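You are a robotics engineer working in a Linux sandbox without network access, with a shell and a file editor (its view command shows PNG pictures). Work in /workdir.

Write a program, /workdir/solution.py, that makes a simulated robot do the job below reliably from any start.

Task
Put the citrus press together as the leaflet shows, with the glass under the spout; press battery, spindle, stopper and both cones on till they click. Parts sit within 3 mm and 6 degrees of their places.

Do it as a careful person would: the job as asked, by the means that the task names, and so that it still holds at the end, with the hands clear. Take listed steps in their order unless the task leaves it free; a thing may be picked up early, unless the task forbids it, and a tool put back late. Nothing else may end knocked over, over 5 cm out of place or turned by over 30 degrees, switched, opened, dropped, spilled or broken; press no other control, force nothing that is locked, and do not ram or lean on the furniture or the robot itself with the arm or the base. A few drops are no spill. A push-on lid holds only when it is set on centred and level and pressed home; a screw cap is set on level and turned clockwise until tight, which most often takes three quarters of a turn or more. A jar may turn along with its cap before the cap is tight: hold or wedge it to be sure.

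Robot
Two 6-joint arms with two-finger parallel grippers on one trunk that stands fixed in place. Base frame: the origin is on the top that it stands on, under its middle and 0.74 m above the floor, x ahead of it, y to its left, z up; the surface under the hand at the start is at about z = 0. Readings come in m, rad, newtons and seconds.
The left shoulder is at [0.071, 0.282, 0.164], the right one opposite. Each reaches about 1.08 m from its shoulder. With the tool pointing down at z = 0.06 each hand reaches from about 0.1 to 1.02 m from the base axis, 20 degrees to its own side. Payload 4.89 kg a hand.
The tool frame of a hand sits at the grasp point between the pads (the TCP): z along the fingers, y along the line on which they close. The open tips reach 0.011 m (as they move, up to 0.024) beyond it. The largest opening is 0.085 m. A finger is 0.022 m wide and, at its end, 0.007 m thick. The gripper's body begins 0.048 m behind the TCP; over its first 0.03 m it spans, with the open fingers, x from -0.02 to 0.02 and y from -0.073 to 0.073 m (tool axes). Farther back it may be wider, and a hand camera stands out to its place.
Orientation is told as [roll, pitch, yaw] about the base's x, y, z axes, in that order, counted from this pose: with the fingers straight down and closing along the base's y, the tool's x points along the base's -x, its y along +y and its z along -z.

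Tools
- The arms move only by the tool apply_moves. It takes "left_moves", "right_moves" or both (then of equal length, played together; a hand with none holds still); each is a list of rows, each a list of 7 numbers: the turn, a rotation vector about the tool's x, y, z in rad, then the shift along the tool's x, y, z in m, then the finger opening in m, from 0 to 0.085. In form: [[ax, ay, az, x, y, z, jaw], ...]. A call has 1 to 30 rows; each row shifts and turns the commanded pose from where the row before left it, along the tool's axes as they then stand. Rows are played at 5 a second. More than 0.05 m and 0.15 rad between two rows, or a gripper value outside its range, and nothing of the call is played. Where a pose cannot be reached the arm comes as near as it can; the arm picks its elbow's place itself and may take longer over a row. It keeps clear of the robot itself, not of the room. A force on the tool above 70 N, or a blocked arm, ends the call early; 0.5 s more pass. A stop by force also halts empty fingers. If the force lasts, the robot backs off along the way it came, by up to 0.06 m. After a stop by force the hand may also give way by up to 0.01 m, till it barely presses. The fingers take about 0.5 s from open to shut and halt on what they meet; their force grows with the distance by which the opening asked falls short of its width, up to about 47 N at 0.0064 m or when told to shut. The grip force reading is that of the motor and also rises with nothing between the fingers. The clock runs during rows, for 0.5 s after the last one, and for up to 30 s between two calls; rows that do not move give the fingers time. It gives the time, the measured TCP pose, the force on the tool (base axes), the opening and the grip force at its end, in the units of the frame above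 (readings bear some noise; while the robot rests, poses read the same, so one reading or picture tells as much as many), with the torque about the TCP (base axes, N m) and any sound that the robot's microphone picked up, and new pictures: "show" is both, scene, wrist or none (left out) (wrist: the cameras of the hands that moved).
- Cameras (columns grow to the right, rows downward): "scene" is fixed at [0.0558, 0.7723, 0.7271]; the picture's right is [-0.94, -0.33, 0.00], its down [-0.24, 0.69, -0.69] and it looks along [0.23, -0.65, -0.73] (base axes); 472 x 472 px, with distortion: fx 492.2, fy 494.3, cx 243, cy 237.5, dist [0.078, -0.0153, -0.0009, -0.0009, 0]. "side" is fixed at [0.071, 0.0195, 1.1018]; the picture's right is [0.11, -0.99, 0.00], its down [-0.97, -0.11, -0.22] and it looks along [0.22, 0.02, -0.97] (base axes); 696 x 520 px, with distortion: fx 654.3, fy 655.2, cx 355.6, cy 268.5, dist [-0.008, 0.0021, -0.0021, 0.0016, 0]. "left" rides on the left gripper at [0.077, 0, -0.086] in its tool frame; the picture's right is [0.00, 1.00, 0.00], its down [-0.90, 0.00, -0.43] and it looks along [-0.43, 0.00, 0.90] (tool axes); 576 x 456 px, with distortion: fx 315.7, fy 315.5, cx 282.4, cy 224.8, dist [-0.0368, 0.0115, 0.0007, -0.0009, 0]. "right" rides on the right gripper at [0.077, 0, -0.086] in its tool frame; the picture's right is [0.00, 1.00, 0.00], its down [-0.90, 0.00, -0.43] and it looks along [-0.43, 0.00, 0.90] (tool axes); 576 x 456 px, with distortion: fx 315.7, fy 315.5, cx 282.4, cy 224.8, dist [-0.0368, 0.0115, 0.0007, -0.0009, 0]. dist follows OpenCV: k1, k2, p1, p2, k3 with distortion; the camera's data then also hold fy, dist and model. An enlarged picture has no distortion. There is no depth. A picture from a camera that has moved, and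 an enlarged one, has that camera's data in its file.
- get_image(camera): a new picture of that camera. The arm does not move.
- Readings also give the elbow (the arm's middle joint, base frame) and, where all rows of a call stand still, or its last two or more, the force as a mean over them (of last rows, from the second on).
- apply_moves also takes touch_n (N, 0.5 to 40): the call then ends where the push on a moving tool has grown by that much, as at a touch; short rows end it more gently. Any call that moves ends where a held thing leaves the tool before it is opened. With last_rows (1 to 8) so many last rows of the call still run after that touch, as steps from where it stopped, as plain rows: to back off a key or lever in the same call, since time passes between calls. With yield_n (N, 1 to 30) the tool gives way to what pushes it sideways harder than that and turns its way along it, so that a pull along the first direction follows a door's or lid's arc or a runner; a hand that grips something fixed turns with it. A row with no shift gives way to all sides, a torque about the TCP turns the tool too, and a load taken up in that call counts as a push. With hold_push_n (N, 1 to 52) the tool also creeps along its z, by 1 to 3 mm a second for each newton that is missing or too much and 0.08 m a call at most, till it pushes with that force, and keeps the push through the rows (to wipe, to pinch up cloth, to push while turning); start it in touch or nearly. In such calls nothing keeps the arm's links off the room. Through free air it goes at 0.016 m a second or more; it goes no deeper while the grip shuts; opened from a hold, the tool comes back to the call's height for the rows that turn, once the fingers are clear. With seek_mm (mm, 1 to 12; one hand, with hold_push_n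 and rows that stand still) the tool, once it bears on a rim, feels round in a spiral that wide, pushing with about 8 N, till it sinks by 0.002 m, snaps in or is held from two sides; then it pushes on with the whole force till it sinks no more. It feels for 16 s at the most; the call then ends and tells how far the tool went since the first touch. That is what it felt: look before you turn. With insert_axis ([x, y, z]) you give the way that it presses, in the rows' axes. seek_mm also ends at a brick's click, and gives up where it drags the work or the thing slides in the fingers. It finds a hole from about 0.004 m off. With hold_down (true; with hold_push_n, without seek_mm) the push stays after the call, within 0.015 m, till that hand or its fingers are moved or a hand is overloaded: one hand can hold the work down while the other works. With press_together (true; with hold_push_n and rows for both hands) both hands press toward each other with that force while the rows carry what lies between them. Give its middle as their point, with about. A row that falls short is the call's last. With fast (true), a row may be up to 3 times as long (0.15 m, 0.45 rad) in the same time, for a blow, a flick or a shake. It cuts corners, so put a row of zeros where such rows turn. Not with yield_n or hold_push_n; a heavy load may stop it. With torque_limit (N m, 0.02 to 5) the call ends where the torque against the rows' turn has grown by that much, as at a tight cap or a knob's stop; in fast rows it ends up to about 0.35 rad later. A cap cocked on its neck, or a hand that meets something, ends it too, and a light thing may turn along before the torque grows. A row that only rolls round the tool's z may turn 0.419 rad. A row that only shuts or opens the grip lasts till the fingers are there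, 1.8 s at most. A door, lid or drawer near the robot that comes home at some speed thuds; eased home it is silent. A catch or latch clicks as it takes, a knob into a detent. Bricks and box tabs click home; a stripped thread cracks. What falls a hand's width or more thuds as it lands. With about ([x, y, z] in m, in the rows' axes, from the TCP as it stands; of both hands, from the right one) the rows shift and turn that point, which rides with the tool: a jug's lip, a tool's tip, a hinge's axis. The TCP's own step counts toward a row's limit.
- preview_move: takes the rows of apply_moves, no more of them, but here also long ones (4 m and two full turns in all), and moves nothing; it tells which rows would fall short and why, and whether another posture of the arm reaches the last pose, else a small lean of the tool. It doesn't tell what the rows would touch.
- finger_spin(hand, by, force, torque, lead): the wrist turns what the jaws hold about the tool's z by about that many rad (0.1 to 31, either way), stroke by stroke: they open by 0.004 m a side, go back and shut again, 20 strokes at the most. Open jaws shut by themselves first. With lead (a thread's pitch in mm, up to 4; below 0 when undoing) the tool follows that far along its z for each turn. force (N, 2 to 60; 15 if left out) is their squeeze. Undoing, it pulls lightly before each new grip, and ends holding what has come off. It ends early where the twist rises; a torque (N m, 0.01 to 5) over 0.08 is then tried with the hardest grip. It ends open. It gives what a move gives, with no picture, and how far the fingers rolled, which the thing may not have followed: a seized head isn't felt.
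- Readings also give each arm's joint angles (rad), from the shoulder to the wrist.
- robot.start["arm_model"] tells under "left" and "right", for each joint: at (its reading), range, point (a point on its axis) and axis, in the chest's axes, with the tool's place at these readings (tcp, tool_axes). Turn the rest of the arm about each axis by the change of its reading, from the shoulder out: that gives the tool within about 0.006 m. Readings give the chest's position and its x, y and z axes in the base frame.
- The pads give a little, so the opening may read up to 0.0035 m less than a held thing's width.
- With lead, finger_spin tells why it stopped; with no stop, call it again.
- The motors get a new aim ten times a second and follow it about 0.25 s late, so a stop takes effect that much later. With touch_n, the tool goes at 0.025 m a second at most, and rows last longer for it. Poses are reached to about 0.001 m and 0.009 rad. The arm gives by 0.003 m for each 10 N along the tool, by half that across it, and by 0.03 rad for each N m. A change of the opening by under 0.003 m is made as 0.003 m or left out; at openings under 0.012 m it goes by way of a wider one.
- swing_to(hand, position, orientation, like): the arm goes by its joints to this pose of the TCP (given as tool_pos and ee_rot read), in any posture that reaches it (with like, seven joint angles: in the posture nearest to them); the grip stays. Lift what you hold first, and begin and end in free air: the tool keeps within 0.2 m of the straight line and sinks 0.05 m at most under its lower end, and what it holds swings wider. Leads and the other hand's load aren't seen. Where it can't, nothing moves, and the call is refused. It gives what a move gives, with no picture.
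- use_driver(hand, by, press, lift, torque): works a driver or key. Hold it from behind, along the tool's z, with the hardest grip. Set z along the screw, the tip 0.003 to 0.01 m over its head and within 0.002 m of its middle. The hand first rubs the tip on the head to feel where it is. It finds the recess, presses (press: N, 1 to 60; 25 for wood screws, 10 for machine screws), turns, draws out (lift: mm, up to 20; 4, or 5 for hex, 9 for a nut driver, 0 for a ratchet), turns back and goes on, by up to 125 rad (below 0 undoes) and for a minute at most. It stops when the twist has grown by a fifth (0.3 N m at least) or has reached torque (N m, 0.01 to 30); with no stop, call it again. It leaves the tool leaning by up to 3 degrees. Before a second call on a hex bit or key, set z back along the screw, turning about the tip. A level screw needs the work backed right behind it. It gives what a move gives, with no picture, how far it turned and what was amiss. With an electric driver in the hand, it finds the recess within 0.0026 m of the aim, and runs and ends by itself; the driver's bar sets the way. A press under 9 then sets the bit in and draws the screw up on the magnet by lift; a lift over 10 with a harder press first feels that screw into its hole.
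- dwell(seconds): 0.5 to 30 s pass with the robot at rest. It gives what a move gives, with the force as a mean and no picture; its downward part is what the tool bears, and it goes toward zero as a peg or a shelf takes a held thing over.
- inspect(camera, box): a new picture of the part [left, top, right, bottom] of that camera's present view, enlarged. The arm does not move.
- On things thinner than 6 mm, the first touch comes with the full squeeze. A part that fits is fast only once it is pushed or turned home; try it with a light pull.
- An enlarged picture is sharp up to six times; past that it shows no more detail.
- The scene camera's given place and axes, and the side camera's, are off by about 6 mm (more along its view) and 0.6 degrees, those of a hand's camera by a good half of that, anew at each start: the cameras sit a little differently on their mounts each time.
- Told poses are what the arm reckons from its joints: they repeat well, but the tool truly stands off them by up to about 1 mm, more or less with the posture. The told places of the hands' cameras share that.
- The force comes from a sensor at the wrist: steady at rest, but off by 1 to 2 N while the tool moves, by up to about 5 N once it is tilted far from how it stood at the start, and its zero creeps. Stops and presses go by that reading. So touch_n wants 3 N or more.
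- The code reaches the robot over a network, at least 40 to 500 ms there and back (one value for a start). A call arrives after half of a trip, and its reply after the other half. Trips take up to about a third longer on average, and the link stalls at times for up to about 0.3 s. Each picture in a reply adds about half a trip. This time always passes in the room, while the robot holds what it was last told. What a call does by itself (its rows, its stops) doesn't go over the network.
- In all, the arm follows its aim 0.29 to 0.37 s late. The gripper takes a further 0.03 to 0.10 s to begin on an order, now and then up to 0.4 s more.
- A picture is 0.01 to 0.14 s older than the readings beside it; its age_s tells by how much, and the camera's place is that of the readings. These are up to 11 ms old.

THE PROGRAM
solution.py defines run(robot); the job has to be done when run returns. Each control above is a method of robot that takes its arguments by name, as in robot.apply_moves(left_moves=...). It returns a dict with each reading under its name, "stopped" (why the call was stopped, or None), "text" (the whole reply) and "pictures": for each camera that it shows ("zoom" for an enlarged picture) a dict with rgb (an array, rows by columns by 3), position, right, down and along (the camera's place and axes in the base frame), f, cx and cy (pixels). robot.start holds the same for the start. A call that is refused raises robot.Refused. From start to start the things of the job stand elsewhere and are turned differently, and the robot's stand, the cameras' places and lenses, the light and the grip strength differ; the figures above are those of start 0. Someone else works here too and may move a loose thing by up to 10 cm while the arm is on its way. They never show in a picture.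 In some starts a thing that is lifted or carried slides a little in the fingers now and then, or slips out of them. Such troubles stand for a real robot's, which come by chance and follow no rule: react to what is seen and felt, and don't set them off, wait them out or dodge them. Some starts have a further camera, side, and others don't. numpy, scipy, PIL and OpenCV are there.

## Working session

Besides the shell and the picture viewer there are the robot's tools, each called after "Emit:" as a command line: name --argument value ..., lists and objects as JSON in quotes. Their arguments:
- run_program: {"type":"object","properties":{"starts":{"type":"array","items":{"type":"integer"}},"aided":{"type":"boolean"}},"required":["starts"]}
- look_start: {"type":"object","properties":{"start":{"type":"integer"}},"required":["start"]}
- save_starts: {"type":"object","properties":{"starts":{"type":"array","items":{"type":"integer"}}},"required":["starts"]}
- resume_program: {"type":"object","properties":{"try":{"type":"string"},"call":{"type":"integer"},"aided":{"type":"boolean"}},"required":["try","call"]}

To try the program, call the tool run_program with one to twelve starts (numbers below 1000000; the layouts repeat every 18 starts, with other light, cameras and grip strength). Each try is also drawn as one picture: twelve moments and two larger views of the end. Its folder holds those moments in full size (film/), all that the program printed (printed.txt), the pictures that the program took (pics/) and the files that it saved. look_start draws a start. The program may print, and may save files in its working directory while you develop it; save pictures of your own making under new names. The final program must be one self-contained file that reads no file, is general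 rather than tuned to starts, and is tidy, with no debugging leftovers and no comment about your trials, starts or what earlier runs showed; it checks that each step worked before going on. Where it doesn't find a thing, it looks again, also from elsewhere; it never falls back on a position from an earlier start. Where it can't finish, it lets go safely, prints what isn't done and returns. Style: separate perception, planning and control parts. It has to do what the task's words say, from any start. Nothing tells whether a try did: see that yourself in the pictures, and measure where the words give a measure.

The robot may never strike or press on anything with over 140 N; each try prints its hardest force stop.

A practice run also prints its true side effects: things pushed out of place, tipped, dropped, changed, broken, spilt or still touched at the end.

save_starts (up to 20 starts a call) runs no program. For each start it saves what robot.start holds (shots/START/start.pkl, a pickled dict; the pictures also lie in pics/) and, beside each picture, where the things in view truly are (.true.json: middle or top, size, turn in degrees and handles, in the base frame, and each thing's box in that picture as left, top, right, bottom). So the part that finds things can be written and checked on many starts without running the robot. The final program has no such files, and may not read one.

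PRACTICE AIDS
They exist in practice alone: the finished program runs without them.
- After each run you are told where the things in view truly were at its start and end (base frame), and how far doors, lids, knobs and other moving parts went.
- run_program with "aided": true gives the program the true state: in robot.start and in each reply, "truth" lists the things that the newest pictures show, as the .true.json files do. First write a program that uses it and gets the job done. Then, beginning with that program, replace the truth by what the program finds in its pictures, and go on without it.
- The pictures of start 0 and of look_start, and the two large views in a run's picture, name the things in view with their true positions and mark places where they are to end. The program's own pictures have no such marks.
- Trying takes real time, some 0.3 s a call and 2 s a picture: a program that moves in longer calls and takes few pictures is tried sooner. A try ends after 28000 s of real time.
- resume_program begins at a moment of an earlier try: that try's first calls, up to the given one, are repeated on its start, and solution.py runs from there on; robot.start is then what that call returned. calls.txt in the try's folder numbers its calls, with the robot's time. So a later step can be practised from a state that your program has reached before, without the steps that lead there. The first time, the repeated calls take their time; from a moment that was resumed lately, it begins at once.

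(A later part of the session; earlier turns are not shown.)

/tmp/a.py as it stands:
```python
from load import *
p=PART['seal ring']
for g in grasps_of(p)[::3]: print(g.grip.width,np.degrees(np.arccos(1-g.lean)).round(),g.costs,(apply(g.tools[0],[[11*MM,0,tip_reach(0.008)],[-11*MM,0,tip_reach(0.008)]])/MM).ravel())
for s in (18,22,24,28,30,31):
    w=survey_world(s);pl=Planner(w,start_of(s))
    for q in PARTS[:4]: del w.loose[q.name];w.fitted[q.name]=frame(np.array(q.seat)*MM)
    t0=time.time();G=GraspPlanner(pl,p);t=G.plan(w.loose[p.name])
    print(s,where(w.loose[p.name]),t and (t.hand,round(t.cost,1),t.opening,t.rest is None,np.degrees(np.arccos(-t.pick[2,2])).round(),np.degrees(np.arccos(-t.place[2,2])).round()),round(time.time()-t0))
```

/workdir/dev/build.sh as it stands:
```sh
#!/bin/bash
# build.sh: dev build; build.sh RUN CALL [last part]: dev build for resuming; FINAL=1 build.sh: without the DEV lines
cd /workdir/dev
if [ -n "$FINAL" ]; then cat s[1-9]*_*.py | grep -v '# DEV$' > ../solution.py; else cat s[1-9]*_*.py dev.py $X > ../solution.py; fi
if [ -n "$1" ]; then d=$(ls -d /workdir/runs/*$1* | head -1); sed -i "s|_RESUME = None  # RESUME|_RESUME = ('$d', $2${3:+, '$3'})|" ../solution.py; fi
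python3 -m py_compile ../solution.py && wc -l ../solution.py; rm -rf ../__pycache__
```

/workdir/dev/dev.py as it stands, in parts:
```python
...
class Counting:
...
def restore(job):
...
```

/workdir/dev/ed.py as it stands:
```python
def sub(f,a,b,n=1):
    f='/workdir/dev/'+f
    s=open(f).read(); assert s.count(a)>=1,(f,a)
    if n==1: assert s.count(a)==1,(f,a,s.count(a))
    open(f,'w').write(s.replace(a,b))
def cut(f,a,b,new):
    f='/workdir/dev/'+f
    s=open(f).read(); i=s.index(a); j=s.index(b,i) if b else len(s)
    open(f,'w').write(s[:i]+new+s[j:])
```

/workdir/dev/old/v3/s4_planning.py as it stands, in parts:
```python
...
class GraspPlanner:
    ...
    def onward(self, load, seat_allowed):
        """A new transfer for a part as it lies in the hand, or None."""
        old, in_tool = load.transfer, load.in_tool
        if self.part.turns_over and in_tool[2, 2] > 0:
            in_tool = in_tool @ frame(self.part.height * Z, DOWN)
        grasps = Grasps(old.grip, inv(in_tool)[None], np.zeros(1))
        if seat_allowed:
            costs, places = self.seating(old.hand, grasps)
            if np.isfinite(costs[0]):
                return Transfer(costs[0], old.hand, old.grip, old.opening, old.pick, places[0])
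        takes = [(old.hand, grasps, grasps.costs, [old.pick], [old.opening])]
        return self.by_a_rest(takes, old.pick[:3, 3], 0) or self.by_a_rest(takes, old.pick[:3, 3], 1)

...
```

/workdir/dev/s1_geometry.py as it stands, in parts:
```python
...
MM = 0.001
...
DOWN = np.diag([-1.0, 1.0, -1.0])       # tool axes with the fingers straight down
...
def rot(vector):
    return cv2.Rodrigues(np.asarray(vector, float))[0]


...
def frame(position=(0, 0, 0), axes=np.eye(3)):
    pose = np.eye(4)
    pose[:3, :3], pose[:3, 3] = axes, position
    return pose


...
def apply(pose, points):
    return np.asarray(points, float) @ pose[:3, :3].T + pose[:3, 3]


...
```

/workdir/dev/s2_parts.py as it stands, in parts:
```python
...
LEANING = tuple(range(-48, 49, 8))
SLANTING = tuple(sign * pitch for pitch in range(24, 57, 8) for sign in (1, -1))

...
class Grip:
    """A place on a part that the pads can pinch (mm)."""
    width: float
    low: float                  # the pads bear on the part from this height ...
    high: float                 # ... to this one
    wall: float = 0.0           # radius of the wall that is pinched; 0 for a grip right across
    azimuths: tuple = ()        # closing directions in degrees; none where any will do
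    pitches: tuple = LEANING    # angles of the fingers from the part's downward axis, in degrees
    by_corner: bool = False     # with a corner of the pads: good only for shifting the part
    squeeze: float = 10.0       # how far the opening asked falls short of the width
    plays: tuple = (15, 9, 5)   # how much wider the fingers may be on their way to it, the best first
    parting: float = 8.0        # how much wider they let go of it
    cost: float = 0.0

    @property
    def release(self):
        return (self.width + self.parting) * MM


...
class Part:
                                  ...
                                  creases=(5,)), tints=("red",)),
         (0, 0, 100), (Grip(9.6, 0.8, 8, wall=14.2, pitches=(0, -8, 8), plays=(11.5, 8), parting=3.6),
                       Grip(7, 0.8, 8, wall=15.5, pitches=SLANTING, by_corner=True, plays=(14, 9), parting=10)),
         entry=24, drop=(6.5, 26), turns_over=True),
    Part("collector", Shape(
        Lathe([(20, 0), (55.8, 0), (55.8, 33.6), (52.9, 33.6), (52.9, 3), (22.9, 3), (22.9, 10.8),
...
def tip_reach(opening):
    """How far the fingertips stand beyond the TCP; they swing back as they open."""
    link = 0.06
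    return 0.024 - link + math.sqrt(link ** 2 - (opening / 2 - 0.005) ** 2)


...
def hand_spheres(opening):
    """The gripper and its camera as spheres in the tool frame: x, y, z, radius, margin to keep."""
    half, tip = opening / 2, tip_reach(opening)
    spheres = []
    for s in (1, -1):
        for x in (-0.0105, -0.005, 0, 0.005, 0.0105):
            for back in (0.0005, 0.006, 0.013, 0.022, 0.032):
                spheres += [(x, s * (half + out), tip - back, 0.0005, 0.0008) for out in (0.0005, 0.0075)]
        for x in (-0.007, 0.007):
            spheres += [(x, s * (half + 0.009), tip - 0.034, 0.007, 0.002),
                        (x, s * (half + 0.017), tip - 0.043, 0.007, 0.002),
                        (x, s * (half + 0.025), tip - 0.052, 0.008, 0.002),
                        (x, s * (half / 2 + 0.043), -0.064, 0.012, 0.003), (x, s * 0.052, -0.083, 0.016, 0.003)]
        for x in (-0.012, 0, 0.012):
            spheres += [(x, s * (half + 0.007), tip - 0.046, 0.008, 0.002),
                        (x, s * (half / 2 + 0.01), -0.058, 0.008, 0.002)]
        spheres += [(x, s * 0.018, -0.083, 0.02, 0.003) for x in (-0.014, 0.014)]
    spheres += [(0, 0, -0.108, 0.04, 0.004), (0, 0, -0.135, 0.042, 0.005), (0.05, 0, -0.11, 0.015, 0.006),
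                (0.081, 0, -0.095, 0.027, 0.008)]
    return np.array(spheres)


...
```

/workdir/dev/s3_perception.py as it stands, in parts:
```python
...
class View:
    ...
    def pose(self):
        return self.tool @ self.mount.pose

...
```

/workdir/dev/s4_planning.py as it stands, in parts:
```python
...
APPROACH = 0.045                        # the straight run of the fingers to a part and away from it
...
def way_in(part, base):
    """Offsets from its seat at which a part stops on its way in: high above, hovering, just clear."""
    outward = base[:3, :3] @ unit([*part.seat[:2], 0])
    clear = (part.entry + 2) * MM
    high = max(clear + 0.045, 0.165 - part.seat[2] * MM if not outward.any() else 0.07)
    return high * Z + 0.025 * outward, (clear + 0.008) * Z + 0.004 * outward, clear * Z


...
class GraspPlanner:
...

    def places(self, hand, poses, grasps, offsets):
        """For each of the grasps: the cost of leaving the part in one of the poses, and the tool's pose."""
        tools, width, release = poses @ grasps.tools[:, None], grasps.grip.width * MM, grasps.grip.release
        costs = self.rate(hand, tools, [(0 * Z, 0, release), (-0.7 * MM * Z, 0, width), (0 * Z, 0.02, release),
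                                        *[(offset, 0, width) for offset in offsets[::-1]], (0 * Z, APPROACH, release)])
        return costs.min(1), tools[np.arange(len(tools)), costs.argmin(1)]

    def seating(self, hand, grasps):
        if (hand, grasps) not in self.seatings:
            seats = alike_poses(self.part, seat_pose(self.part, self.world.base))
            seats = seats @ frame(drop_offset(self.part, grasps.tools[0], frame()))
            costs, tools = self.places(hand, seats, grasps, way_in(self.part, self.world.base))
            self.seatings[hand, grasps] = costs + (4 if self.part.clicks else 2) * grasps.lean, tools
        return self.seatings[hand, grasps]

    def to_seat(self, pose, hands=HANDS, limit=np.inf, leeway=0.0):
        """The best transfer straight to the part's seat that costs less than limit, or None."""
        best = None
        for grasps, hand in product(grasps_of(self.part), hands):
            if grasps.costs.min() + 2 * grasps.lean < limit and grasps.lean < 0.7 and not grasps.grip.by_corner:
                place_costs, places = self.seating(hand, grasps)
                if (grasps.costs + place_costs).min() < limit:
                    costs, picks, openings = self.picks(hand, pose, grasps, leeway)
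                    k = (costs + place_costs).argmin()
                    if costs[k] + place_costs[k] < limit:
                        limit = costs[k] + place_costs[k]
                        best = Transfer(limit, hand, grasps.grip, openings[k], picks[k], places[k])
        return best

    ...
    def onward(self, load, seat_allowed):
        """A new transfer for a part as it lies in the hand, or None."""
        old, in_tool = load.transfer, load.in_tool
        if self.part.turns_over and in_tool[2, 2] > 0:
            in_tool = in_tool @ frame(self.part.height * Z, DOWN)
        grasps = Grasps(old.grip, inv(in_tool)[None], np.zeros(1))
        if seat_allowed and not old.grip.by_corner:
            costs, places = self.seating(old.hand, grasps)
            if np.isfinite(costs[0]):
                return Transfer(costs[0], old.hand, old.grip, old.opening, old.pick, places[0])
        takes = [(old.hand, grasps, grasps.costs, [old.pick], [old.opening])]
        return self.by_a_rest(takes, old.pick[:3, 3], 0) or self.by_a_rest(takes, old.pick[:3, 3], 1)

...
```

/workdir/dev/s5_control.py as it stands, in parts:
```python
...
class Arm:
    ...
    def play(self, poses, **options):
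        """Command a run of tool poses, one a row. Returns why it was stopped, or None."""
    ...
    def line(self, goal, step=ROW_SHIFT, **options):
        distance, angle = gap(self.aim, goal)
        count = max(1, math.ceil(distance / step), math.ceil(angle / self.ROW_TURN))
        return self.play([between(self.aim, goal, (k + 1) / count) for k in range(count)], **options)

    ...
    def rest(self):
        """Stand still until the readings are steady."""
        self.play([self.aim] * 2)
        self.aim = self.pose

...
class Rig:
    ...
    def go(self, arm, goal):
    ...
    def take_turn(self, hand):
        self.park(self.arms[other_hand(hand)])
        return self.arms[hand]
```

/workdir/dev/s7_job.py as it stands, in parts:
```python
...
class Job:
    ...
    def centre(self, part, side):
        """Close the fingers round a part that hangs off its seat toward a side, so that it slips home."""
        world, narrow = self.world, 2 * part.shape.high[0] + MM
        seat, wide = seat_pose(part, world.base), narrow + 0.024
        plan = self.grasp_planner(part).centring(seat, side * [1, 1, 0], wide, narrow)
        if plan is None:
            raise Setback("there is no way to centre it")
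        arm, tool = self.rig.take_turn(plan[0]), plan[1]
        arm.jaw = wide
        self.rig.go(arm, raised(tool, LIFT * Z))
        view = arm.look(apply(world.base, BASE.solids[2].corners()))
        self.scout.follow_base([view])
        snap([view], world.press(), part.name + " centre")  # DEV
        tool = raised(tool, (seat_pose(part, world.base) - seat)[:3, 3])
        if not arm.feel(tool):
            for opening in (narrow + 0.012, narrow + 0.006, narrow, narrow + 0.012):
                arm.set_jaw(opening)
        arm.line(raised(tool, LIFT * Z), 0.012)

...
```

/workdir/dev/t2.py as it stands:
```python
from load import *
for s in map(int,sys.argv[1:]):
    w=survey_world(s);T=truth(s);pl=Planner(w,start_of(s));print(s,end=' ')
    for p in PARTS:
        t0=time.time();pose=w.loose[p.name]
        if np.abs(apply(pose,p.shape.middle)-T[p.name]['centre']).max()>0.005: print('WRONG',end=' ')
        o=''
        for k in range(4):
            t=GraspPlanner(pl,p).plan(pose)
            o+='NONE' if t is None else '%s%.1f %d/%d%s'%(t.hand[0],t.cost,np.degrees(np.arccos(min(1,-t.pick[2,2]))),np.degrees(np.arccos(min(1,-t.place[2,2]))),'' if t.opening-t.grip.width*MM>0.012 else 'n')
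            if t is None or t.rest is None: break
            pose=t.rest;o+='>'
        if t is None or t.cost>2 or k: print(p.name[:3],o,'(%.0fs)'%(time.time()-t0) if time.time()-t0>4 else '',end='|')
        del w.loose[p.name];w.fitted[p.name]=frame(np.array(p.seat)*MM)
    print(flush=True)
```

```bash
cd /workdir && cat > dev/x1.py <<'EOF'

def run(robot):
    robot = Counting(robot); job = Job(robot); restore(job); w = job.world
    arm = job.rig.take_turn("right"); arm.jaw = 0.0
    top = apply(w.base, np.array([0, 0, 0.150])) + 0.5 * MM * Y
    def at(y, depth, x=0): return frame(top + y * MM * Y + x * MM * X + (tip_reach(0) - depth * MM) * Z, DOWN)
    job.rig.go(arm, at(-30, -40)); arm.rest()
    arm.line(at(-30, -20))
    def probe(f, s, k):
        arm.line(f(32)); arm.rest(); f0 = arm.force.copy(); arm.line(f(s))
        while s > 6:
            s -= 1.0; arm.play([f(s)] * 3)
            if np.abs(arm.force - f0).max() > 1.2: break
        out = "asked %.1f is %s F %s" % (s, (arm.pose[:2, 3] - top[:2]) / MM, arm.force - f0); arm.line(f(32)); return out
    for depth, x in ((5.5, 0), (7, 0), (8.5, 0), (16, 6), (16, 9), (16, 12), (16, -9), (28, 9), (28, 12)):
        print("back", depth, x, probe(lambda s: at(-s, depth, x), 19, 1))
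    arm.line(at(-32, 16, 32))
    for depth in (3, 16, 28, 38):
        print("side", depth, probe(lambda s: at(-4, depth, s), 20, 0))
    arm.line(at(0, -30, 32))
    spot = apply(w.base, np.array([0, 0, 0.0997])) + 0.033 * X
    for lean in (0, 30, 45):
        axes = rot(math.radians(lean) * Y) @ DOWN
        corner = np.array([-11 * MM * np.sign(axes[2, 0]) * bool(lean), 0, tip_reach(0)])
        f = lambda h: frame(spot + h * MM * Z - axes @ corner, axes)
        arm.line(f(40)); arm.line(f(4), 0.01); arm.rest(); f0 = arm.force.copy(); h = 3
        while h > -8:
            h -= 1; arm.play([f(h)] * 3)
            if np.abs(arm.force - f0).max() > 1.5: break
        print("corner", lean, h, (arm.pose - f(0))[:3, 3] / MM, arm.force - f0); arm.line(f(40))
EOF
X=x1.py dev/build.sh 019_start47 160
```

```text
2295 ../solution.py
```

Emit:
resume_program --try "019_start47" --call 160

```text
start 47: the program ran to its end; ended at 468 s after 139 calls; force stops 0; side effects: none; picture: runs/021_start47/film.png
truly, at the start (base frame, m): citrus press base middle [0.297, -0.076, 0.053], turned 158.0 degrees; drip dish middle [0.243, -0.37, 0.015], turned -127.0 degrees; juice glass middle [0.455, -0.466, 0.044], turned 130.0 degrees; seal ring middle [0.243, 0.276, 0.013], turned 138.0 degrees; juice collector middle [0.38, 0.15, 0.025], turned -179.0 degrees; pulp sieve middle [0.4, 0.305, 0.022], turned -108.0 degrees; dust cover middle [0.402, -0.291, 0.039], turned -90.0 degrees; battery middle [0.27, -0.489, 0.04], turned -90.0 degrees; drive spindle middle [0.298, 0.243, 0.016], turned 23.0 degrees; spout stopper middle [0.257, 0.062, 0.02], turned -90.0 degrees; small cone middle [0.305, -0.242, 0.027], turned 92.0 degrees; large cone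 middle [0.204, -0.265, 0.03], turned -136.0 degrees; citrus press leaflet middle [0.587, -0.107, 0.133], turned -91.0 degrees; citrus press parts board middle [0.338, 0.204, 0.011], turned -89.0 degrees; citrus press parts board middle [0.34, -0.377, 0.004], turned -90.0 degrees
truly, at the end (base frame, m): citrus press base middle [0.297, -0.076, 0.053], turned 158.0 degrees; drip dish middle [0.225, -0.046, 0.019], turned 10.0 degrees; juice glass middle [0.224, -0.046, 0.051], turned 160.0 degrees; seal ring middle [0.243, 0.276, 0.013], turned 138.0 degrees; juice collector middle [0.38, 0.149, 0.025], turned -179.0 degrees; pulp sieve middle [0.4, 0.305, 0.022], turned -108.0 degrees; dust cover middle [0.402, -0.291, 0.039], turned -90.0 degrees; battery middle [0.387, -0.113, 0.047], turned -22.0 degrees; drive spindle middle [0.317, -0.084, 0.119], turned -7.0 degrees; spout stopper middle [0.257, 0.061, 0.02], turned -90.0 degrees; small cone middle [0.305, -0.242, 0.027], turned 92.0 degrees; large cone middle [0.204, -0.265, 0.03], turned -136.0 degrees; citrus press leaflet middle [0.587, -0.107, 0.133], turned -91.0 degrees; citrus press parts board middle [0.337, 0.204, 0.011], turned -89.0 degrees; citrus press parts board middle [0.34, -0.377, 0.004], turned -90.0 degrees
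back 5.5 0 asked 14.0 is [  0.38 -14.62] F [ 0.1 -3.4 -0.3]
back 7 0 asked 15.0 is [  0.58 -15.02] F [ 0.1 -3.7  0.7]
back 8.5 0 asked 16.0 is [  0.28 -16.12] F [-0.9 -1.9  0.5]
back 16 6 asked 16.0 is [  6.08 -17.12] F [ 0.5 -3.5  0.2]
back 16 9 asked 16.0 is [  9.28 -16.22] F [-0.3 -3.3  0.8]
back 16 12 asked 10.0 is [ 12.68 -10.22] F [ 0.3 -1.4 -0.2]
back 16 -9 asked 17.0 is [ -9.72 -17.02] F [-0.2 -1.3 -0.1]
back 28 9 asked 16.0 is [  8.68 -16.92] F [ 0.2 -4.2  0.6]
back 28 12 asked 12.0 is [ 11.88 -12.12] F [ 1.5 -1.8  0. ]
side 3 asked 15.0 is [15.48 -4.42] F [ 1.8 -0.1 -0.2]
side 16 asked 15.0 is [15.48 -3.22] F [ 3.3 -0.1 -0.3]
side 28 asked 15.0 is [15.28 -4.82] F [ 2.8  0.2 -0.4]
side 38 asked 15.0 is [15.58 -3.62] F [ 2.8 -0.1 -0.8]
corner 0 0 [-0.02 -0.02  0.95] [-0.7 -0.4  2.8]
corner 30 -1 [ 0.92 -0.12  0.83] [-1.  -0.7  6.5]
corner 45 0 [0.44 0.48 0.74] [ 0.  -0.5  2.8]
```

```bash
cd /workdir/dev && python3 - <<'EOF'
from ed import *
cut('s2_parts.py','''        for x in (-0.0105, -0.005, 0, 0.005, 0.0105):''','''        for x in (-0.012, 0, 0.012):''','''        for x, back in product((-0.0105, -0.005, 0, 0.005, 0.0105), (0.0005, 0.006, 0.013, 0.022, 0.032)):
            spheres += [(x, s * (half + out), tip - back, 0.0005, 0.0008) for out in (0.0005, 0.0061)]
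        for x, (out, back) in product((-0.007, 0, 0.007), ((0.009, 0.004), (0.0113, 0.01), (0.0118, 0.019),
                                                           (0.012, 0.028))):
            spheres.append((x, s * (half + out), tip - back, 0.0005, 0.0005))
        for x in (-0.007, 0.007):
            spheres += [(x, s * (half + 0.008), tip - 0.038, 0.007, 0.0015),
                        (x, s * (half + 0.017), tip - 0.046, 0.007, 0.002),
                        (x, s * (half + 0.025), tip - 0.054, 0.008, 0.002),
                        (x, s * (half / 2 + 0.043), -0.064, 0.012, 0.003), (x, s * 0.052, -0.083, 0.016, 0.003)]
''')
cut('s2_parts.py','(0, 0, 100), (Grip(9.6','    Part("collector"','''(0, 0, 100), (Grip(7, 0.8, 8, wall=15.5, pitches=SLANTING, by_corner=True, plays=(14, 9), parting=6),),
         entry=36, drop=(7.2, 14), turns_over=True),
''')
sub('s2_parts.py','range(24, 57, 8)','range(36, 61, 6)')
sub('s2_parts.py','# with a corner of the pads: good only for shifting the part','# with a corner of the pads, as a whole pad would wedge in the part')
f='s4_planning.py'
sub(f,' and not grasps.grip.by_corner:',':')
sub(f,'if seat_allowed and not old.grip.by_corner:','if seat_allowed:')
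sub(f,'def places(self, hand, poses, grasps, offsets):','def places(self, hand, poses, grasps, offsets, leeway=0.0):')
sub(f,'''*[(offset, 0, width) for offset in offsets[::-1]], (0 * Z, APPROACH, release)])''','''*[(offset, 0, width) for offset in offsets[::-1]], (0 * Z, APPROACH, release)],
                          leeway)''')
sub(f,'''way_in(self.part, self.world.base))
''','''way_in(self.part, self.world.base),
                                       2.5 * MM * bool(self.part.drop))
''')
sub('s7_job.py','narrow + 0.024','narrow + 0.028')
sub('s7_job.py','(narrow + 0.012, narrow + 0.006, narrow, narrow + 0.012)','(narrow + 0.016, narrow + 0.01, narrow + 0.005, narrow, narrow + 0.012)')
EOF
sed -i 's/grasps_of(p)\[::3\]/grasps_of(p)[::4]/; s/(18,22,24,28,30,31)/(18,22)/' /tmp/a.py; ./r /tmp/a.py;(time ./r t2.py 18 19 20 21 22 23 24 25 26 > /tmp/o1.txt 2>&1 & ./r t2.py 27 28 29 30 31 32 33 34 35 > /tmp/o2.txt 2>&1; wait); cat /tmp/o1.txt /tmp/o2.txt
```

```text
7 42.0 [0.17 0.19 0.92 1.84] [15.5  17.65 14.24 15.5   1.3  -0.48]
7 36.0 [1.22 1.94] [15.5  16.1  13.96 15.5  -1.7   1.03]
7 48.0 [1.09 1.12 1.74] [15.5  16.53 17.32 15.5   1.81  0.97]
7 54.0 [1.77 1.79 1.82 1.84] [15.5  16.74 18.83 15.5   3.81  1.04]
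18 [216.65 328.61   7.1 ] tilt 20.6 yaw 0.3 ('left', np.float64(6.9), np.float64(0.021), True, np.float64(21.0), np.float64(42.0)) 3
22 [159.7  293.97   7.2 ] tilt 19.4 yaw 0.2 ('left', np.float64(8.2), np.float64(0.021), True, np.float64(31.0), np.float64(42.0)) 3
18 bat r9.0 40/40>r3.7 20/70>r0.8 10/10 (29s)|dri r2.9 8/8 |spi r12.7 20/14>l8.0 26/70 (26s)|sea l6.9 21/42 |
19 bat r2.6 51/29 |dri r2.8 0/0 |spi l10.5 15/3>r6.6 45/50 (24s)|sea l7.7 42/42 |
20 bat r4.7 19/70 |dri l3.2 7/7 |spi l9.9 3/4>r7.8 26/70 (24s)|sea l7.5 18/42 |
21 bat l6.7 20/20>r4.9 19/70 (11s)|dri l3.4 8/7 |spi l17.3 36/34n>l8.2 26/70 (24s)|sea l8.4 36/36 |
22 bat r7.6 30/30>r5.0 40/50 (9s)|dri l3.8 8/7 |spi l8.0 26/70 (6s)|sea l8.2 30/42 |
23 bat r4.0 39/50 |dri r4.4 16/15 |spi l6.9 35/70 (7s)|sea r8.9 48/48 |
24 dri r6.5 11/24>r3.1 8/7 (5s)|spi l6.8 26/70 (9s)|sea l6.7 22/42 |
25 bat r3.3 40/50>r0.7 10/10 (8s)|dri l3.2 7/7 |spi l14.0 36/34>l7.9 26/70 (26s)|sea l8.0 42/42 |
26 bat r4.4 49/40 (4s)|dri r2.8 0/0 |spi l11.0 24/23>r6.9 26/70 (23s)|sea l8.2 36/36 |
27 bat r2.9 30/59>r0.7 10/10 (9s)|dri l6.7 8/24>r3.3 8/7 (5s)|spi r7.1 25/70 (8s)|sea l8.0 36/36 |sto l13.6 29/60>r5.9 29/59 (32s)|
28 bat r4.7 30/59 |dri r6.9 20/32>r3.2 8/8 (5s)|spi l6.2 46/50 (9s)|sea l7.7 42/42 |
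29 dri l3.4 8/7 |spi l6.4 45/50 (9s)|sea l8.0 36/36 |
30 bat l7.4 0/0>r5.5 39/50 (11s)|dri r2.9 7/8 |spi l11.8 2/14>r8.4 26/70 (22s)|sea l6.7 22/42 |
31 bat r3.9 40/50 |dri r3.1 7/7 |spi l9.8 3/4>r7.8 26/70 (22s)|sea l6.9 22/42 |sto l8.4 20/70>l2.9 19/70>r1.1 0/0 (21s)|
32 bat l8.2 0/0>l6.9 59/29n (8s)|dri l3.9 7/7 |spi r7.2 26/70n (8s)|sea l7.9 42/42 |sma r2.8 12/24 |
33 bat r4.5 39/50 |dri l3.8 7/7 |spi r14.8 25/70n (14s)|sea l7.8 17/42 |
34 bat r7.0 19/70n>r0.6 10/10 (10s)|dri l3.4 8/7 |spi r6.5 25/70 (9s)|sea l7.9 42/42 |
35 bat r6.7 0/0>r4.7 39/50 (12s)|dri l3.9 8/8 |spi l6.5 26/70 (9s)|sea l7.8 42/42 |
real	7m34.115s
user	7m27.464s
sys	0m1.911s
```

```bash
cd /workdir; cat dev/build.sh; wc -l dev/s*.py; ls; ls dev
```

```text
#!/bin/bash
# build.sh: dev build; build.sh RUN CALL [last part]: dev build for resuming; FINAL=1 build.sh: without the DEV lines
cd /workdir/dev
if [ -n "$FINAL" ]; then cat s[1-9]*_*.py | grep -v '# DEV$' > ../solution.py; else cat s[1-9]*_*.py dev.py $X > ../solution.py; fi
if [ -n "$1" ]; then d=$(ls -d /workdir/runs/*$1* | head -1); sed -i "s|_RESUME = None  # RESUME|_RESUME = ('$d', $2${3:+, '$3'})|" ../solution.py; fi
python3 -m py_compile ../solution.py && wc -l ../solution.py; rm -rf ../__pycache__
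   285 dev/s1_geometry.py
   259 dev/s2_parts.py
   516 dev/s3_perception.py
   509 dev/s4_planning.py
   148 dev/s5_control.py
   160 dev/s6_scout.py
   320 dev/s7_job.py
     5 dev/sv.py
  2202 total
dev
pics
runs
shots
solution.py
start0
build.sh
cal.py
cal8.pkl
data.py
dev.py
ed.py
ex1.py
ex2.py
ex3.py
fing.py
h.py
lib0.py
load.py
m1.py
m2.py
meas.py
mont.py
mounts.pkl
old
r
rz.py
s1_geometry.py
s2_parts.py
s3_perception.py
s4_planning.py
s5_control.py
s6_scout.py
s7_job.py
sv.py
t.py
t2.py
t3.py
t4.py
vm.py
why.py
x1.py
```

```bash
cd /workdir; cat dev/s7_job.py
```

```text
# ======================================================================================
# The job
# ======================================================================================

MOST_SETBACKS = 9                       # for one part


class Job:
    def __init__(self, robot):
        self.world = World()
        self.rig = Rig(robot, self.world)
        self.scout = Scout(self.rig, self.world)
        self.done = []
        self.last_seen = None           # the arm that last had the part in view, and the part's place
        self.misses = 0                 # how often the part has failed to go in

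    def grasp_planner(self, part):
        return GraspPlanner(self.rig.planner, part)

    # ---- taking a part

    def lose_sight(self, arm, part):
        self.last_seen = arm, self.world.loose.pop(part.name)[:3, 3]
        return Setback("it isn't where it was")

    def plan_closely(self, part):
        """Look at a loose part from nearby, with the hand that is to take it, and plan the transfer."""
        world = self.world
        transfer = self.grasp_planner(part).plan(world.loose[part.name])
        arm = self.rig.take_turn(transfer.hand if transfer else HANDS[int(world.loose[part.name][1, 3] < 0)])
        arm.jaw = JAW_MAX
        views = self.scout.examine(arm, part.shape, world.loose[part.name])
        found = settle(part, world.loose[part.name], views, world.hiders(part.shape))
        log("close look", found.score, where(found.pose), change(world.loose[part.name], found.pose))  # DEV
        snap(views, [(part.shape, found.pose)], part.name + " look")  # DEV
        if found.score < SURE:
            raise self.lose_sight(arm, part)
        world.loose[part.name] = found.pose
        planner = self.grasp_planner(part)
        transfer = planner.plan(found.pose, [arm.hand]) or planner.plan(found.pose, [other_hand(arm.hand)])
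        if transfer is None:
            raise Setback("there is no way to take it")
        log("plan", show_transfer(transfer))  # DEV
        return transfer

    def pick(self, part):
        world, transfer = self.world, self.plan_closely(part)
        arm, pose, grip = self.rig.take_turn(transfer.hand), world.loose[part.name], transfer.grip
        world.shunned.append((arm.hand, transfer.pick))
        arm.jaw = transfer.opening
        self.rig.go(arm, backed(transfer.pick, APPROACH))
        view = arm.look(apply(pose, part.shape.points))
        check = fit(part.shape, pose, [view], freedom((1, 1, 0.3), (0, 0, 1)), world.hiders(part.shape))
        log("pre-grasp", check.score, change(pose, check.pose))  # DEV
        snap([view], [(part.shape, check.pose)], part.name + " pre")  # DEV
        if check.score < 0.7 * SURE:
            raise self.lose_sight(arm, part)
        grasp = check.pose @ inv(pose) @ transfer.pick
        arm.feel(grasp)
        if gap(arm.pose, grasp)[0] > 3 * MM:
            arm.line(backed(grasp, APPROACH), 0.012)
            raise Setback("the fingers don't get to it")
        arm.set_jaw((grip.width - grip.squeeze) * MM)
        if not arm.grips(grip):
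            arm.set_jaw(transfer.opening)
            arm.line(backed(grasp, APPROACH), 0.012)
            raise Setback("the fingers didn't close on it")
        world.shunned.pop()
        planned, in_tool = inv(transfer.pick) @ pose, inv(arm.pose) @ check.pose
        arm.load = Load(part, shifted(in_tool, (planned - in_tool)[1, 3] * Y), transfer, planned)
        self.last_seen = arm, world.loose.pop(part.name)[:3, 3]
        stop = arm.line(raised(grasp, RISE * Z), 0.008) or arm.line(lifted(grasp), 0.015)
        if stop:
            raise Setback(stop)

    # ---- bringing it on

    def bring(self, arm):
        """Take a held part to its seat or to a rest, by a new plan if the old one no longer holds."""
        load = arm.load
        if not load.as_planned:
            transfer = self.grasp_planner(load.part).onward(load, seat_allowed=self.misses % 3 < 2)
            if transfer is None:
                self.put_back(arm)
                raise Setback("there is no way on with this grasp")
            log("new plan", show_transfer(transfer))  # DEV
            load.transfer, load.planned = transfer, load.in_tool
        try:
            self.insert(arm) if load.transfer.rest is None else self.put_down(arm)
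        except Setback:
            if load.as_planned:
                self.world.shunned.append((arm.hand, load.transfer.place))
            load.planned = None
            self.last_seen = arm, apply(arm.pose, load.in_tool[:3, 3])
            raise

    def look_at_load(self, arm, *more):
        """A picture of the held part and of more points; it tells anew how the part lies in the fingers."""
        view = arm.look(np.concatenate([apply(arm.pose @ arm.load.in_tool, arm.load.part.shape.points), *more]))
        if arm.load is None:
            raise Setback("it is no longer in the hand")
        self.scout.follow_load(arm, view)
        return view

    def tool_for(self, arm, seat):
        """The tool pose, turned least from the present one, that has the held part in its seat."""
        part, held = arm.load.part, arm.pose @ arm.load.in_tool
        if part.turns_over and held[2, 2] < 0:
            held = held @ frame(part.height * Z, DOWN)
        if part.symmetry:
            goal = min(alike_poses(part, seat), key=lambda pose: gap(pose, held)[1])
        else:
            goal = frame(seat[:3, 3], rot(turn_between(held[:3, 2], seat[:3, 2])) @ held[:3, :3])
        return goal @ inv(held) @ arm.pose

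    def insert(self, arm):
        world, load, part = self.world, arm.load, arm.load.part
        high, hover, clear = way_in(part, world.base)
        self.rig.go(arm, raised(load.transfer.place, high))
        above, views = arm.aim, []
        try:
            for offset in (hover, clear):
                views.append(self.look_at_load(arm, apply(seat_pose(part, world.base), part.shape.points * [1, 1, 0]),
                                               apply(world.base, BASE.solids[2].corners())))
                loads = [(load.part.shape, view.tool @ load.in_tool) for view in views]
                seat = self.scout.seat(part, views, loads)
                snap(views[-1:], world.press() + loads[-1:], part.name + " hover")  # DEV
                if not load.as_planned:
                    raise Setback("it has slid in the fingers")
                goal = self.tool_for(arm, seat)
                goal = raised(goal, drop_offset(part, goal, seat))
                if arm.feel(raised(goal, offset)):
                    raise Setback("it met something on its way in")
            self.lower(arm, part, goal)
        except Setback:
            arm.line(shifted(arm.aim, max(above[2, 3] - arm.aim[2, 3] - 0.03, 0) * Z), 0.01)
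            arm.line(above, 0.015)
            raise
        world.fitted[part.name] = inv(world.base) @ seat
        if part.clicks and arm.heard_click:
            self.done.append(part.name)
        self.let_go(arm)
        if part.drop:
            self.centre(part, (goal - seat)[:3, 3])

    def lower(self, arm, part, goal):
        """From just over its seat, feel the held part in; press it if it is to click."""
        def height():
            return (arm.pose[2, 3] - goal[2, 3]) / MM

        arm.heard_click, caught = False, max(2.0, part.entry / 2)
        arm.feel(raised(goal, (0 if part.drop else -8) * MM * Z), 6, 3 * MM)
        log("touch at", (arm.pose - goal)[:3, 3] / MM, "force", arm.force)  # DEV
        if arm.load and height() > caught:
            arm.push_down(20 if part.clicks else 9, seek_mm=min(4 + 2 * self.misses, 8))
            log("seek at", (arm.pose - goal)[:3, 3] / MM, arm.heard_click)  # DEV
            if height() > caught and not arm.heard_click:
                self.misses += 1
                raise Setback("it doesn't go in")
        for force in (15, 25, 34) if part.clicks else ():
            if arm.load and not arm.heard_click and height() > -3:
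                arm.feel(shifted(arm.aim, -(height() + 5 + 0.35 * force) * MM * Z), force, 2 * MM)
                log("press", force, "at", (arm.pose - goal)[:3, 3] / MM, "force", arm.force, arm.heard_click)  # DEV
        if arm.load is None and not arm.heard_click:
            raise Setback("it is no longer in the hand")

    def let_go(self, arm):
        release = arm.load.transfer.grip.release if arm.load else arm.opening + 8 * MM
        arm.load = None
        arm.set_jaw(release)
        arm.line(backed(arm.aim, APPROACH), 0.012)

    def set_down(self, arm, goal):
        """Lower the held part from above to the tool pose goal, till it bears, and leave it there."""
        load = arm.load
        arm.line(raised(goal, RISE * Z), 0.015)
        arm.feel(raised(goal, -5 * MM * Z), 4, 3 * MM)
        log("down at", (arm.pose - goal)[:3, 3] / MM, "force", arm.force)  # DEV
        self.world.loose[load.part.name] = arm.pose @ load.in_tool
        self.misses += self.misses % 3 == 2
        self.let_go(arm)

    def put_down(self, arm):
        load = arm.load
        self.rig.go(arm, raised(load.transfer.place, LIFT * Z))
        view = self.look_at_load(arm)
        snap([view], [(load.part.shape, view.tool @ load.in_tool)], load.part.name + " held")  # DEV
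        if not load.as_planned:
            raise Setback("it has slid in the fingers")
        self.set_down(arm, self.tool_for(arm, load.transfer.rest))

    def put_back(self, arm):
        """Leave the held part where it was taken from."""
        pick = arm.load.transfer.pick
        self.rig.go(arm, lifted(pick))
        self.set_down(arm, pick)

    # ---- making sure of it

    def press_home(self, part):
        """Press a part that stands in its seat with the shut fingertips. Tells whether it clicked."""
        pose = self.world.base @ self.world.fitted[part.name]
        plan = self.grasp_planner(part).pressing(apply(pose, part.height * Z))
        if plan is None:
            raise Setback("there is no way to press it")
        arm, tool = self.rig.take_turn(plan[0]), plan[1]
        arm.jaw = 0.0
        self.rig.go(arm, raised(tool, APPROACH * Z))
        arm.rest()
        arm.heard_click = False
        if arm.feel(raised(tool, -0.012 * Z), 6, 3 * MM):
            for force in (32, 42, 52):
                if not arm.heard_click:
                    arm.push_down(force)
                    log("fingertips", force, "at", (arm.pose - tool)[:3, 3] / MM, arm.force, arm.heard_click)  # DEV
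        arm.line(raised(tool, APPROACH * Z), 0.012)
        return arm.heard_click

    def centre(self, part, side):
        """Close the fingers round a part that hangs off its seat toward a side, so that it slips home."""
        world, narrow = self.world, 2 * part.shape.high[0] + MM
        seat, wide = seat_pose(part, world.base), narrow + 0.028
        plan = self.grasp_planner(part).centring(seat, side * [1, 1, 0], wide, narrow)
        if plan is None:
            raise Setback("there is no way to centre it")
        arm, tool = self.rig.take_turn(plan[0]), plan[1]
        arm.jaw = wide
        self.rig.go(arm, raised(tool, LIFT * Z))
        view = arm.look(apply(world.base, BASE.solids[2].corners()))
        self.scout.follow_base([view])
        snap([view], world.press(), part.name + " centre")  # DEV
        tool = raised(tool, (seat_pose(part, world.base) - seat)[:3, 3])
        if not arm.feel(tool):
            for opening in (narrow + 0.016, narrow + 0.01, narrow + 0.005, narrow, narrow + 0.012):
                arm.set_jaw(opening)
        arm.line(raised(tool, LIFT * Z), 0.012)

    def secure(self, part):
        """See that a part that was left on the press sits right, or else have it taken off again."""
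        world, arm = self.world, self.last_seen[0]
        arm = self.rig.take_turn(arm.hand)
        if not self.scout.check_fitted(arm, part):
            self.last_seen = arm, (world.base @ world.fitted.pop(part.name))[:3, 3]
            raise Setback("it isn't in its seat")
        aside, up, angle = misplacement(part, world.fitted[part.name])
        if part.clicks and aside < 3 * MM and up < part.entry * MM / 2 and angle < 8:
            if not self.press_home(part):
                raise Setback("it doesn't click")
        elif part.drop and (angle > 4 or up > 2.5 * MM):
            pose = world.base @ world.fitted[part.name]
            lean = pose[:3, 2] * np.sign(pose[2, 2])
            self.centre(part, apply(pose, part.shape.middle) - world.base[:3, 3] + 0.02 * lean)
            raise Setback("it sat askew")
        elif aside > 2.3 * MM or abs(up) > 3 * MM or angle > 4:
            world.loose[part.name] = world.base @ world.fitted.pop(part.name)
            raise Setback("it sits askew")
        self.done.append(part.name)

    # ---- the order of things

    def find(self, part):
        arm, place = self.last_seen or (None, None)
        if arm is None or not self.scout.search(self.rig.take_turn(arm.hand), part, place):
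            self.world.current = False
            raise Setback("it isn't to be seen")

    def step(self, part):
        if not self.world.current:
            self.scout.survey()
        elif self.rig.loaded:
            self.bring(self.rig.take_turn(self.rig.loaded.hand))
        elif part.name in self.world.fitted:
            self.secure(part)
        elif part.name in self.world.loose:
            self.pick(part)
        else:
            self.find(part)

    def assemble(self, part):
        """Bring one part on. Tells whether that worked."""
        log("=====", part.name)  # DEV
        setbacks = 0
        for _ in range(5 * MOST_SETBACKS):
            if part.name in self.done or setbacks > MOST_SETBACKS:
                break
            try:
                checkpoint(self)  # DEV
                self.step(part)
            except Setback as setback:
                print(f"{part.name}: {str(setback)[:90]}")
                log("SETBACK", setback)  # DEV
                setbacks += 1
        self.last_seen, self.misses, self.world.shunned = None, 0, []
        return part.name in self.done

    def withdraw(self):
        """Leave the hands empty and clear of the press."""
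        for arm in sorted(self.rig.arms.values(), key=lambda arm: arm.load is None):
            try:
                if arm.load:
                    self.put_back(arm)
                self.rig.park(arm)
            except Setback as setback:
                print(f"The {arm.hand} arm stays where it is: {setback}")


def run(robot):
    robot = Counting(robot)  # DEV
    job = Job(robot)
    restore(job)  # DEV
    job.rig.unfold()
    for part in PARTS:
        if not job.assemble(part):
            break
    job.withdraw()
    missing = [part.name for part in PARTS if part.name not in job.done]
    print("Not put on: " + ", ".join(missing) if missing else "The press is put together.")
    finish_dev(job)  # DEV
```

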